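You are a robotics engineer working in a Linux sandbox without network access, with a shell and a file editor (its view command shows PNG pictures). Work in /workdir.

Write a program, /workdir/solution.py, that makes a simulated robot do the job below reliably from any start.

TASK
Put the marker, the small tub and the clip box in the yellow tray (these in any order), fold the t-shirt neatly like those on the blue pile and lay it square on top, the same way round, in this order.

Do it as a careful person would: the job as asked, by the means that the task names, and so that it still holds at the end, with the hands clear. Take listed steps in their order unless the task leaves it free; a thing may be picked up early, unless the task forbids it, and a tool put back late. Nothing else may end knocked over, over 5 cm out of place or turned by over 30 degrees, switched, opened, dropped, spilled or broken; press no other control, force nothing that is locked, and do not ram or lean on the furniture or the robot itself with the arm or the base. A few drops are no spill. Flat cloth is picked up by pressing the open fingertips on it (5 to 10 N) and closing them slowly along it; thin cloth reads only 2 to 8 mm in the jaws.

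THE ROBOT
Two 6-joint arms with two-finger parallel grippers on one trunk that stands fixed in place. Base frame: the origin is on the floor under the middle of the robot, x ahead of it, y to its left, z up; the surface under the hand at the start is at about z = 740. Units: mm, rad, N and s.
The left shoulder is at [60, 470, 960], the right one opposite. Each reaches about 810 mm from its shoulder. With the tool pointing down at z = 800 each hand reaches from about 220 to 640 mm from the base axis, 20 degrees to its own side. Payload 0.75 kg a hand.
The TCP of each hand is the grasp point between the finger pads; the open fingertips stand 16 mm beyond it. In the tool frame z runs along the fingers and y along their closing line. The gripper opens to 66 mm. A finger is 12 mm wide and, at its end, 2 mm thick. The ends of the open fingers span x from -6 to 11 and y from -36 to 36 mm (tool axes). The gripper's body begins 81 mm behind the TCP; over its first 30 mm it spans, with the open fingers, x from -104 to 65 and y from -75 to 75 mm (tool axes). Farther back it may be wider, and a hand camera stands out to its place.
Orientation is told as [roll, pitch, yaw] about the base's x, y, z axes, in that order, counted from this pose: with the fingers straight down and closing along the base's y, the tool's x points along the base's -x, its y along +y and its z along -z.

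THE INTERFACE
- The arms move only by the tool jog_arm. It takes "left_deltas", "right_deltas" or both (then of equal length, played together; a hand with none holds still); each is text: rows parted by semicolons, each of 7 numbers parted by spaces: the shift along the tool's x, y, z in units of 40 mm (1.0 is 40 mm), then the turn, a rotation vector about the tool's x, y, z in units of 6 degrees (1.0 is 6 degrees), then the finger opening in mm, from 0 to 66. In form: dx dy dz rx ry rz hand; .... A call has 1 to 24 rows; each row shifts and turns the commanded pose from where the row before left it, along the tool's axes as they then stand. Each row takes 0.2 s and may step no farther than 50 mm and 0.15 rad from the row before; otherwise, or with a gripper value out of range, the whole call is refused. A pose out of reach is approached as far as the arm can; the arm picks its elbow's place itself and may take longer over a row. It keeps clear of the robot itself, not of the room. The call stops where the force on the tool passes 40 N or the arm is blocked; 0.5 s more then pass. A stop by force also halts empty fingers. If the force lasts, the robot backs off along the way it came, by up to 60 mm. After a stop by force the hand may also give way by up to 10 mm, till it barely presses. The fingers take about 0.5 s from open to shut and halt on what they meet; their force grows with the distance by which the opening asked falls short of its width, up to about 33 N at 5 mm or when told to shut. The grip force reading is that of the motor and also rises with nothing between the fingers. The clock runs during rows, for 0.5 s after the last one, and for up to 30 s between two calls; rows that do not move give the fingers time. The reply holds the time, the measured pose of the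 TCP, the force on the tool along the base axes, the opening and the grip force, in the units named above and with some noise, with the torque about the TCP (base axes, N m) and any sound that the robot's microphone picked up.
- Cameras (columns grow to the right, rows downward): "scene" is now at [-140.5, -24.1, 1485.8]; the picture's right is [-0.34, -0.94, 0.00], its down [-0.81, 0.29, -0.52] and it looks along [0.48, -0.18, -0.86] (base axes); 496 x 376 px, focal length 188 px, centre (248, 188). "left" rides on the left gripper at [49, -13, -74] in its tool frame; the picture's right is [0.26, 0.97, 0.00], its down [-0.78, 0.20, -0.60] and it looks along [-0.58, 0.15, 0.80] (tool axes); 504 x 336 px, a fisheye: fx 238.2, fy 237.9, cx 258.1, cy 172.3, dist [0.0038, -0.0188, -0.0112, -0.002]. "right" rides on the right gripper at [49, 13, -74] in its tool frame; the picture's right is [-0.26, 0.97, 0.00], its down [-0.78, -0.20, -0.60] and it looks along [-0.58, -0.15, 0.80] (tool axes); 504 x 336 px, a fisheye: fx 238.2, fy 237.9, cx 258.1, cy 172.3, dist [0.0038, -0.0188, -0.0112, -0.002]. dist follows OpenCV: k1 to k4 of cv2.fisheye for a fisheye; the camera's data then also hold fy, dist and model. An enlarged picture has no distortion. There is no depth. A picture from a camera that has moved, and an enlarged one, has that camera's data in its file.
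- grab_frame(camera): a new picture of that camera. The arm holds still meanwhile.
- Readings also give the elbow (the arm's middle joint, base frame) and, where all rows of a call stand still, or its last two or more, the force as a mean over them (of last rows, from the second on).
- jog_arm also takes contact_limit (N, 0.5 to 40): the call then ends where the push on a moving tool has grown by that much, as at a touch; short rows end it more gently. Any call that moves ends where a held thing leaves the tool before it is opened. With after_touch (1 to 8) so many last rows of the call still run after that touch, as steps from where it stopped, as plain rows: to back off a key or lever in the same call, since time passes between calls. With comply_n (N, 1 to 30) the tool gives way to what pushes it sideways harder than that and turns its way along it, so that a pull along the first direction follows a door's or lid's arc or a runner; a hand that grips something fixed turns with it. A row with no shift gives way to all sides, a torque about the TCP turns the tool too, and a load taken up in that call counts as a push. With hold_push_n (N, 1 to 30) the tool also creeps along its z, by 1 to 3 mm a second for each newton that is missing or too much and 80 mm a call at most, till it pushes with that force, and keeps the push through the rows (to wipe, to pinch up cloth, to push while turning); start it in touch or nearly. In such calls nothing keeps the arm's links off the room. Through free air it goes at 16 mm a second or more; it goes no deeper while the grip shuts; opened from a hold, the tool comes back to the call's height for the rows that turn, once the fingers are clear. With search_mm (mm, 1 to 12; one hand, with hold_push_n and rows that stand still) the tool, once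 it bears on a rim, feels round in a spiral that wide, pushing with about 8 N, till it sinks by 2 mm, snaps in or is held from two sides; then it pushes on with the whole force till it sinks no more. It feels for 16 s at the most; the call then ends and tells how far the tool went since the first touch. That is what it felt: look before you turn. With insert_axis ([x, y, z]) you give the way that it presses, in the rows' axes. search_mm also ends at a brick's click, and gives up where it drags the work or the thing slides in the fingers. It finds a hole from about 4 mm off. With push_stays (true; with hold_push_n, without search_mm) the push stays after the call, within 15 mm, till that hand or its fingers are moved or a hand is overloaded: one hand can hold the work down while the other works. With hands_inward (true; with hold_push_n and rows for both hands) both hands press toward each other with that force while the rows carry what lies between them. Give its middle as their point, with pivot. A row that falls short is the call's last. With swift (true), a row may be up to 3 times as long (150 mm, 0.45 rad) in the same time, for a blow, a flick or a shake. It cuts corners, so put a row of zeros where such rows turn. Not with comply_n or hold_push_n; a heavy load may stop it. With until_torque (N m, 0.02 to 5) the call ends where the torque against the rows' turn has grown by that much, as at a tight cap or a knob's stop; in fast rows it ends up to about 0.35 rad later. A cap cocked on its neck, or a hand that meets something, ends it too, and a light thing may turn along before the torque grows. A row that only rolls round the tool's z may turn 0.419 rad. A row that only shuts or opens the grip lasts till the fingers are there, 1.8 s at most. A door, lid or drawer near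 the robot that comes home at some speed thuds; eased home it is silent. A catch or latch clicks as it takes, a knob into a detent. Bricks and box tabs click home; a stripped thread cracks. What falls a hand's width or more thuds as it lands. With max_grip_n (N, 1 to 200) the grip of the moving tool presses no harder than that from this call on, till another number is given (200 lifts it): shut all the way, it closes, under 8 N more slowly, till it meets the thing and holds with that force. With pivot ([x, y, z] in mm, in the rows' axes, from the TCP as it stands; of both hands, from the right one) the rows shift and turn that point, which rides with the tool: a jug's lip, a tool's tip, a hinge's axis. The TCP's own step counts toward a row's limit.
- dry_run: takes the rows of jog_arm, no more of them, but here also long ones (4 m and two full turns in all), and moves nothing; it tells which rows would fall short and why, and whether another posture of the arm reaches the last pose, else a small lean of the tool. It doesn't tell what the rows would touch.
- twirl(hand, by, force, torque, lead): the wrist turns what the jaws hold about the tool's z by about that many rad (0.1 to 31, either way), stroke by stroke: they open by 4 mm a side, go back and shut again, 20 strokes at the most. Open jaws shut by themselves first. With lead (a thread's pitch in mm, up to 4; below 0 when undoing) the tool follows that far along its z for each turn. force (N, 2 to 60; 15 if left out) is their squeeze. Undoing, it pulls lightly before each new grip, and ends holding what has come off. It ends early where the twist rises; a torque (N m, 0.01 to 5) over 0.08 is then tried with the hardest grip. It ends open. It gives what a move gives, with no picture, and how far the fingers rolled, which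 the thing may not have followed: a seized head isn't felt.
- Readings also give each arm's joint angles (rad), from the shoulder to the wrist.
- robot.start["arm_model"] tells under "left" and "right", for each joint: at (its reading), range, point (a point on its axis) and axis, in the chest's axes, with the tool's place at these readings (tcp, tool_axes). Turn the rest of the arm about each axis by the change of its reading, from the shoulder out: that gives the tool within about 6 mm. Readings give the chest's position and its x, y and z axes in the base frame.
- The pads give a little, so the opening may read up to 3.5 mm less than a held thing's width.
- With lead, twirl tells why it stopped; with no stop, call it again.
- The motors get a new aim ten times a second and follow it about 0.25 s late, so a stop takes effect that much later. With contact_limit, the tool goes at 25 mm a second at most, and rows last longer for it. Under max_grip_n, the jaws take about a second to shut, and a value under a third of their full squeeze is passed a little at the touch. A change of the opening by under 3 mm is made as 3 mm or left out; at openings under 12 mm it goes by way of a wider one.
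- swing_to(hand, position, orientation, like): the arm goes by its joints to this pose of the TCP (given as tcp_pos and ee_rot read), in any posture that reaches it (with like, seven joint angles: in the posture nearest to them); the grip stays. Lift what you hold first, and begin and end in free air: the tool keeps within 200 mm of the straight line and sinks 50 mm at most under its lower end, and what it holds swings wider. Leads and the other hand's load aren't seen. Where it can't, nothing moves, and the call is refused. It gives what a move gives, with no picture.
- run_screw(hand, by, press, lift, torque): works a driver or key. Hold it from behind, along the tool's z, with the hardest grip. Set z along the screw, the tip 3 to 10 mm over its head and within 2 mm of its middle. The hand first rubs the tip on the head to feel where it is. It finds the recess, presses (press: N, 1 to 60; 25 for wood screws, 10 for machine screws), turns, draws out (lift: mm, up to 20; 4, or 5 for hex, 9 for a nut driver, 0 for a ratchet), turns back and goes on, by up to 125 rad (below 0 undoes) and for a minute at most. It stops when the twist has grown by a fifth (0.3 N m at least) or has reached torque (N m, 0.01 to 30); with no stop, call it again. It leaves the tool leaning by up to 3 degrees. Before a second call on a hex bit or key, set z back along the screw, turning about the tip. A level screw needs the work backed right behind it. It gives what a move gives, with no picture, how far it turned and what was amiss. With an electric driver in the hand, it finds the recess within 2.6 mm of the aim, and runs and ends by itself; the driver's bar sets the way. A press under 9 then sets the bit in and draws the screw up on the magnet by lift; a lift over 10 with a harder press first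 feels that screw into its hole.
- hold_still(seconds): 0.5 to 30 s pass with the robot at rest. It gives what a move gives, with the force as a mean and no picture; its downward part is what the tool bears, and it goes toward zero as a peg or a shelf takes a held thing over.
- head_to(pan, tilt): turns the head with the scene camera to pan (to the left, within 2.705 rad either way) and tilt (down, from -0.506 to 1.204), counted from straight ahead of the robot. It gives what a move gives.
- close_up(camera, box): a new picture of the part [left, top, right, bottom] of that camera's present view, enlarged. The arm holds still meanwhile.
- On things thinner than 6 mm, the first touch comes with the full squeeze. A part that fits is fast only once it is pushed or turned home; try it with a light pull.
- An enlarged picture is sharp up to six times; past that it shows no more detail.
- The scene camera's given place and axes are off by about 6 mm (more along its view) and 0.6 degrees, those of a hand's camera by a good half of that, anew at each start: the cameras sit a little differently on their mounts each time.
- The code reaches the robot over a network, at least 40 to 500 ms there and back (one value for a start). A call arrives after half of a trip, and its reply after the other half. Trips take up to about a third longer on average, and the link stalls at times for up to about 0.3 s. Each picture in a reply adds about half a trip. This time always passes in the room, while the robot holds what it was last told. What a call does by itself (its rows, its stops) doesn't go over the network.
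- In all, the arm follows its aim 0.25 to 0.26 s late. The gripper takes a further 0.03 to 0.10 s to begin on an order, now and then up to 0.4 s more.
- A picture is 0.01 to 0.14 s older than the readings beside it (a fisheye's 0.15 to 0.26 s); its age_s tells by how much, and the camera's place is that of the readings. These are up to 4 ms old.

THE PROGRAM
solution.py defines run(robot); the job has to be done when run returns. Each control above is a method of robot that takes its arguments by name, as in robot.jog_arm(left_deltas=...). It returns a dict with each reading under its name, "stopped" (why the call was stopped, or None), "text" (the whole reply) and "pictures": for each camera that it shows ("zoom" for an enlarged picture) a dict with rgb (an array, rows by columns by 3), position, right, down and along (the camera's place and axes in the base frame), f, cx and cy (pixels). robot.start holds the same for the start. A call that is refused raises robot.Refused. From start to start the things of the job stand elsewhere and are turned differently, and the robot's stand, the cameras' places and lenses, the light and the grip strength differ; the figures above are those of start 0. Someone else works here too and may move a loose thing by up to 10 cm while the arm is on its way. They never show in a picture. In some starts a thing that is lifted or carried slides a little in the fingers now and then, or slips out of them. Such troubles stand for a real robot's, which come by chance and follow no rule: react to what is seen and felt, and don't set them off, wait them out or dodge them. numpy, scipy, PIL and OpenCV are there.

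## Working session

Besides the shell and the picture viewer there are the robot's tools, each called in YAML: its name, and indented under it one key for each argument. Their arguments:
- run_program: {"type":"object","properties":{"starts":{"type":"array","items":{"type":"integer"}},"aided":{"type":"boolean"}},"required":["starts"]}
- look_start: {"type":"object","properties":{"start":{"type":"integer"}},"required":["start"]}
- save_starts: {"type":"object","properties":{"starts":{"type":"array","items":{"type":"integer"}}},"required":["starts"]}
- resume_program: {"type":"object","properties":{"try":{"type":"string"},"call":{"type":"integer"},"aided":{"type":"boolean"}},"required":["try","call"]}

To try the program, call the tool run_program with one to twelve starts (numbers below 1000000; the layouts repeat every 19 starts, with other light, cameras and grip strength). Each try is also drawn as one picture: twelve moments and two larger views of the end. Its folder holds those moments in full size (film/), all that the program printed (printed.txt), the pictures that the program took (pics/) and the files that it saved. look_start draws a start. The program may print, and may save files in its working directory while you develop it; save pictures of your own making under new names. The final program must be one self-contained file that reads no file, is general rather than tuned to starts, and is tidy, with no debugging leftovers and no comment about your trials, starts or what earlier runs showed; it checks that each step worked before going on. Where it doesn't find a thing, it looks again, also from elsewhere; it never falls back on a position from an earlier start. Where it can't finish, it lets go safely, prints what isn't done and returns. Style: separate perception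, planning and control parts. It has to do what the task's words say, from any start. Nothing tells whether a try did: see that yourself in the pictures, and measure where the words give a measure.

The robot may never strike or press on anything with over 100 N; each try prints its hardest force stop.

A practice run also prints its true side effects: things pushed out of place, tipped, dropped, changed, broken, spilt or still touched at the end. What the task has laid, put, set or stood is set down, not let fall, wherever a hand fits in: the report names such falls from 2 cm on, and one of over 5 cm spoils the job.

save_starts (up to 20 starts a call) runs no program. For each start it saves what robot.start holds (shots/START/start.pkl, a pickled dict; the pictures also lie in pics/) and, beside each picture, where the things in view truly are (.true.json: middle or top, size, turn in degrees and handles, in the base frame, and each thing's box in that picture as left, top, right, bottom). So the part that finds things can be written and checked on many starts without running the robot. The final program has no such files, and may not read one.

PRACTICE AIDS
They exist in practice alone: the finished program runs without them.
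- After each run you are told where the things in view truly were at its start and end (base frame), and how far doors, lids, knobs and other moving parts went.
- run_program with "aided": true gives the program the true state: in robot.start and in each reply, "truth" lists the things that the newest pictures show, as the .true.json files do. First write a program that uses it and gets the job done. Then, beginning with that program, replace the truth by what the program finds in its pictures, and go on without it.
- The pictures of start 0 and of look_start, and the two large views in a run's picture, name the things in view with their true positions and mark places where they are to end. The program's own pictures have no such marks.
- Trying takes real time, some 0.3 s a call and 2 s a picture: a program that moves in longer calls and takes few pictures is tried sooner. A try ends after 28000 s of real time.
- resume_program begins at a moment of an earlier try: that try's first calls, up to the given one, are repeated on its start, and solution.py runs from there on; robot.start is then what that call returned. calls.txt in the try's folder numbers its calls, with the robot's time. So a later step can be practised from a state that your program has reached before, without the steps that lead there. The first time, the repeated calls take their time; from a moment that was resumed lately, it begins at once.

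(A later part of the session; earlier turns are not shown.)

```bash
cd /workdir; cat p/c1_things.py p/b1_things.py; sed -n 1,110p p/b_see.py
```

```text
# ---------------------------------------------------------------- planning: the tray and the small things

@dataclass(frozen=True)
class Item:
    """How a small thing is taken: its width, the fingertips' height, the jaws' opening, the turns from its length
    and the shifts along it that a grasp may have, and its place (u, v) in the tray."""
    kind: Kind
    width: float
    height: float
    opening: float
    turns: tuple
    shifts: tuple
    slot: tuple
    rolls: bool = False


ITEMS = (Item(TUB, 49, 16, 66, tuple(range(-90, 90, 10)), (0,), (55, 25)),
         Item(BOX, 44, 6, 64, (0, -8, 8), (0, -12, 12), (-45, 22)),
         Item(MARKER, 17, 4, 42, (0, -10, 10, -20, 20, -30, 30), (0, -15, 15, -30, 30, -45, 45), (0, -40), rolls=True))
TRAY_FLOOR = 4.0
TRAY_HANDLE = (108, 0)
TRAY_ASIDE = Frame((795, 460), 90)


@dataclass(frozen=True)
class Grasp:
    """shift is the grasp's distance from the thing's middle along the yaw; lean is (ahead, to the left)."""
    xy: np.ndarray
    yaw: float
    shift: float
    lean: np.ndarray

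    def above(self, height):
        return at(self.xy, height), self.yaw, self.lean[0] * toward(self.yaw) + self.lean[1] * toward(self.yaw + 90)


def plan_grasp(item, frame, others):
    """The grasp of the left hand that is within reach, leans least and keeps clear of the others (kind, frame)."""
    leans = np.stack(np.meshgrid(np.arange(-45.0, 46), np.arange(-40.0, 41)), -1).reshape(-1, 2)
    outward, best = azimuth(LEFT, frame.origin), (np.inf, None)
    for turn in item.turns:
        yaw = outward + wrap(frame.angle - 90 + turn - outward, 180)
        axes = np.array([toward(yaw), toward(yaw + 90)])
        for shift in item.shifts:
            xy = frame.place((shift, 0))
            fingers = xy + np.outer([-1, 1], axes[1]) * (item.opening / 2 + 4)
            crowding = sum(np.maximum(12 - kind.distance(other, fingers), 0).sum() for kind, other in others)
            beyond, straight, stretched = strain(LEFT, at(xy, item.height), leans @ axes)
            costs = (3 * beyond + straight + stretched + abs(leans) @ (0.05, 0.15 if item.rolls else 0.4) + 2 * crowding
                     + 0.1 * abs(shift) + (0.01 * abs(yaw - outward) if item.kind is TUB else 0.2 * abs(turn)))
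            k = np.argmin(costs)
            if costs[k] < best[0] and beyond[k] < 25:
                best = costs[k], Grasp(xy, yaw, np.copysign(shift, (xy - frame.origin) @ axes[0]), leans[k])
    if best[1] is None:
        raise Failure(f'the {item.kind.name} is out of reach')
    return best[1]


def plan_set_down(item, grasp, tray):
    """The hand's pose that sets the thing level in its place in the tray."""
    slot = tray.place(item.slot)
    if item.kind is TUB:
        yaw = grasp.yaw + azimuth(LEFT, slot) - azimuth(LEFT, grasp.xy)
    else:
        yaw = grasp.yaw + wrap(tray.angle - 90 - grasp.yaw, 180)
    return Grasp(slot + grasp.shift * toward(yaw), yaw, grasp.shift, grasp.lean * (1, not item.rolls))


def lies_in(tray, kind, frame):
    ends = frame.place(np.outer([-1, 1], ((kind.size[0] - kind.size[1]) / 2, 0)))
    return TRAY.distance(tray, ends).max() < 4 - kind.size[1] / 2


# ---------------------------------------------------------------- perception: the tray and the small things

@dataclass(frozen=True)
class Kind:
    """A thing known by the hue of its coloured part: a block with round corners, longest along u."""
    name: str
    hues: tuple
    size: tuple
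    corner: float
    heights: tuple

    def coloured(self, rgb):
        hue, saturation, value = channels(cv2.cvtColor(rgb.astype(np.float32), cv2.COLOR_RGB2HSV))
        return ((hue - self.hues[0]) % 360 < self.hues[1] - self.hues[0]) & (saturation > 0.62) & (value > 30)

    def distance(self, frame, xy):
        """How far the points lie outside the thing."""
        beyond = abs(frame.local(xy)) - vec(*self.size) / 2 + self.corner
        return norm(np.maximum(beyond, 0)) + np.minimum(beyond.max(-1), 0) - self.corner

    def extent(self, frame, eye, level):
        """How far the thing, seen from eye against the level, extends in each of the compass directions."""
        own = abs(COMPASS @ frame.axes.T) @ (vec(*self.size) / 2 - self.corner) + self.corner
        scales = (eye[2] - level) / (eye[2] - TABLE - vec(*self.heights))
        return COMPASS @ eye[:2] + np.outer(scales, COMPASS @ (frame.origin - eye[:2]) + own).max(0)


COMPASS = toward(np.arange(0.0, 360.0, 10.0)).T
TRAY = Kind('tray', (33, 58), (220, 150), 10, (2, 30))
TUB = Kind('small tub', (100, 165), (50, 50), 25, (36, 47))
BOX = Kind('clip box', (9, 31), (70, 45), 1, (1, 28))
MARKER = Kind('marker', (-15, 8), (118, 14), 3, (3, 16))


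def locate(kind, camera):
    """The frame of the thing in this picture, or None."""
    grid, level = Map((TABLE_FRONT - 30, TABLE_BACK), (-350, TABLE_LEFT + 50), 1.0), TABLE + np.mean(kind.heights)
    layers, covered = grid.sample(camera, np.dstack([kind.coloured(camera.rgb), is_dark(camera.rgb)]).astype(np.float32), level)
    hidden = cv2.dilate((~covered | (layers[..., 1] > 0.5)).astype(np.uint8), np.ones((7, 7)))
    mask = cv2.morphologyEx((covered & (layers[..., 0] > 0.5)).astype(np.uint8), cv2.MORPH_OPEN, np.ones((3, 3)))
    best, least = None, 5.0
    for blob in blobs(cv2.morphologyEx(mask, cv2.MORPH_CLOSE, np.ones((9, 9))), 0.25 * np.prod(kind.size))[:3]:
        points = outline(grid, blob)
        outermost = points[np.argmax(points @ COMPASS.T, 0)]
        extent, cut_off = np.sum(outermost * COMPASS, 1) + 0.5, grid.read(hidden, outermost) > 0.5

        def misfit(values):
            x, y, angle, swell = values
            excess = kind.extent(Frame((x, y), angle), camera.position, level) + swell - extent
            return np.r_[np.where(cut_off & (excess > 0), 0.03 * excess, excess), swell, swell]

        middle, long_way, _ = main_axis(grid.xy[blob])
        fit = least_squares(misfit, vec(*middle, long_way + 90, 0), loss='cauchy', f_scale=2.5)
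        error = np.percentile(abs(fit.fun), 70) + 0.5 * abs(fit.x[3])
        if error < least and cut_off.mean() < 0.6:
            best, least = Frame(fit.x[:2], wrap(fit.x[2], 180)), error
    return best

# ---------------------------------------------------------------- perception: cameras

class Camera:
    """A picture with the place and lens of the camera that took it."""

    def __init__(self, picture):
        self.rgb = np.ascontiguousarray(picture['rgb'])
        self.position = np.array(picture['position'], float)
        self.axes = np.array([picture[key] for key in ('right', 'down', 'along')], float).T
        self.focal = vec(picture['f'], picture.get('fy', picture['f']))
        self.centre = vec(picture['cx'], picture['cy'])
        self.fisheye = picture['dist'] if picture.get('model') == 'fisheye' else None

    def placed(self, position, axes):
        other = object.__new__(Camera)
        other.__dict__.update(self.__dict__, position=position, axes=axes)
        return other

    def remounted(self, error):
        """The camera turned and shifted along its own axes."""
        return self.placed(self.position + self.axes @ error[3:6], self.axes @ spin(error[:3]))

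    def carried(self, matrix, shift):
        return self.placed(matrix @ self.position + shift, matrix @ self.axes)

    def local(self, points):
        return (points - self.position) @ self.axes

    def project(self, points):
        local = self.local(points)
        flat, depth = local[..., :2], local[..., 2]
        if self.fisheye is None:
            scale, seen = 1 / np.maximum(depth, 1.0), depth > 1
        else:
            radius = norm(flat) + 1e-9
            angle = np.arctan2(radius, depth)
            scale, seen = angle * np.polyval([*self.fisheye[::-1], 1], angle ** 2) / radius, angle < 1.0
        return np.where(seen[..., None], self.centre + self.focal * flat * scale[..., None], -99.0)

    def hit(self, rays, z=TABLE):
        """Where rays, given in the camera's axes, meet the level z."""
        rays = rays @ self.axes.T
        return (self.position + rays * ((z - self.position[2]) / rays[..., 2:]))[..., :2]


class Map:
    """A grid over a part of the table, for views from above: rows run along -x, columns along -y."""

    def __init__(self, x_range, y_range, step):
        self.corner, self.step = vec(x_range[1], y_range[1]), step
        self.xy = np.stack(np.meshgrid(np.arange(x_range[1], x_range[0], -step),
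                                       np.arange(y_range[1], y_range[0], -step), indexing='ij'), -1)

    def sample(self, camera, image, z=TABLE):
        """The image laid onto the level z, and where it covers the grid."""
        pixel = camera.project(np.dstack([self.xy, np.full(self.xy.shape[:2], z)])).astype(np.float32) - 0.5
        covered = np.all((pixel > 1) & (pixel < vec(*image.shape[1::-1]) - 2), -1)
        return cv2.remap(image, pixel, None, cv2.INTER_LINEAR), covered

    def view(self, cameras, z=TABLE):
        out = np.zeros(self.xy.shape[:2] + (3,), np.uint8)
        for camera in cameras:
            image, covered = self.sample(camera, camera.rgb, z)
            out[covered] = image[covered]
        return out

    def place(self, cells):
        """xy of cells given as OpenCV points (column, row)."""
        return self.corner - self.step * np.asarray(cells, float)[..., ::-1]

    def cell(self, xy):
        return ((self.corner - np.asarray(xy)[..., :2]) / self.step)[..., ::-1]

    def read(self, image, xy):
        return ndimage.map_coordinates(image, np.moveaxis(self.cell(xy), -1, 0)[::-1], float, order=1, mode='nearest')


def channels(rgb):
    return np.moveaxis(rgb.astype(np.float32), -1, 0)


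def is_table(rgb):
    r, g, b = channels(cv2.GaussianBlur(rgb, (0, 0), 1))
    return (g > 70) & (b < 1.02 * g) & (b > 0.5 * g) & (r < 1.3 * g) & (r > 0.75 * g)


def is_blue(rgb):
    r, g, b = channels(rgb)
    return ((b - r) > 0.12 * (b + r + 20)) & (b > 1.08 * g)


def is_dark(rgb):
    return (rgb.max(-1) < 60) & (np.ptp(rgb, axis=-1) < 18)


def blobs(mask, least=1):
    """The connected parts of a mask that have at least so many cells, the largest first."""
    _, labels, stats, _ = cv2.connectedComponentsWithStats(mask.astype(np.uint8))
    areas = stats[1:, cv2.CC_STAT_AREA]
    return [labels == k + 1 for k in np.argsort(-areas) if areas[k] >= least]


def outline(grid, blob):
    contours = cv2.findContours(blob.astype(np.uint8), cv2.RETR_EXTERNAL, cv2.CHAIN_APPROX_NONE)[0]
    return grid.place(max(contours, key=len)[:, 0])


# ---------------------------------------------------------------- perception: calibration
```

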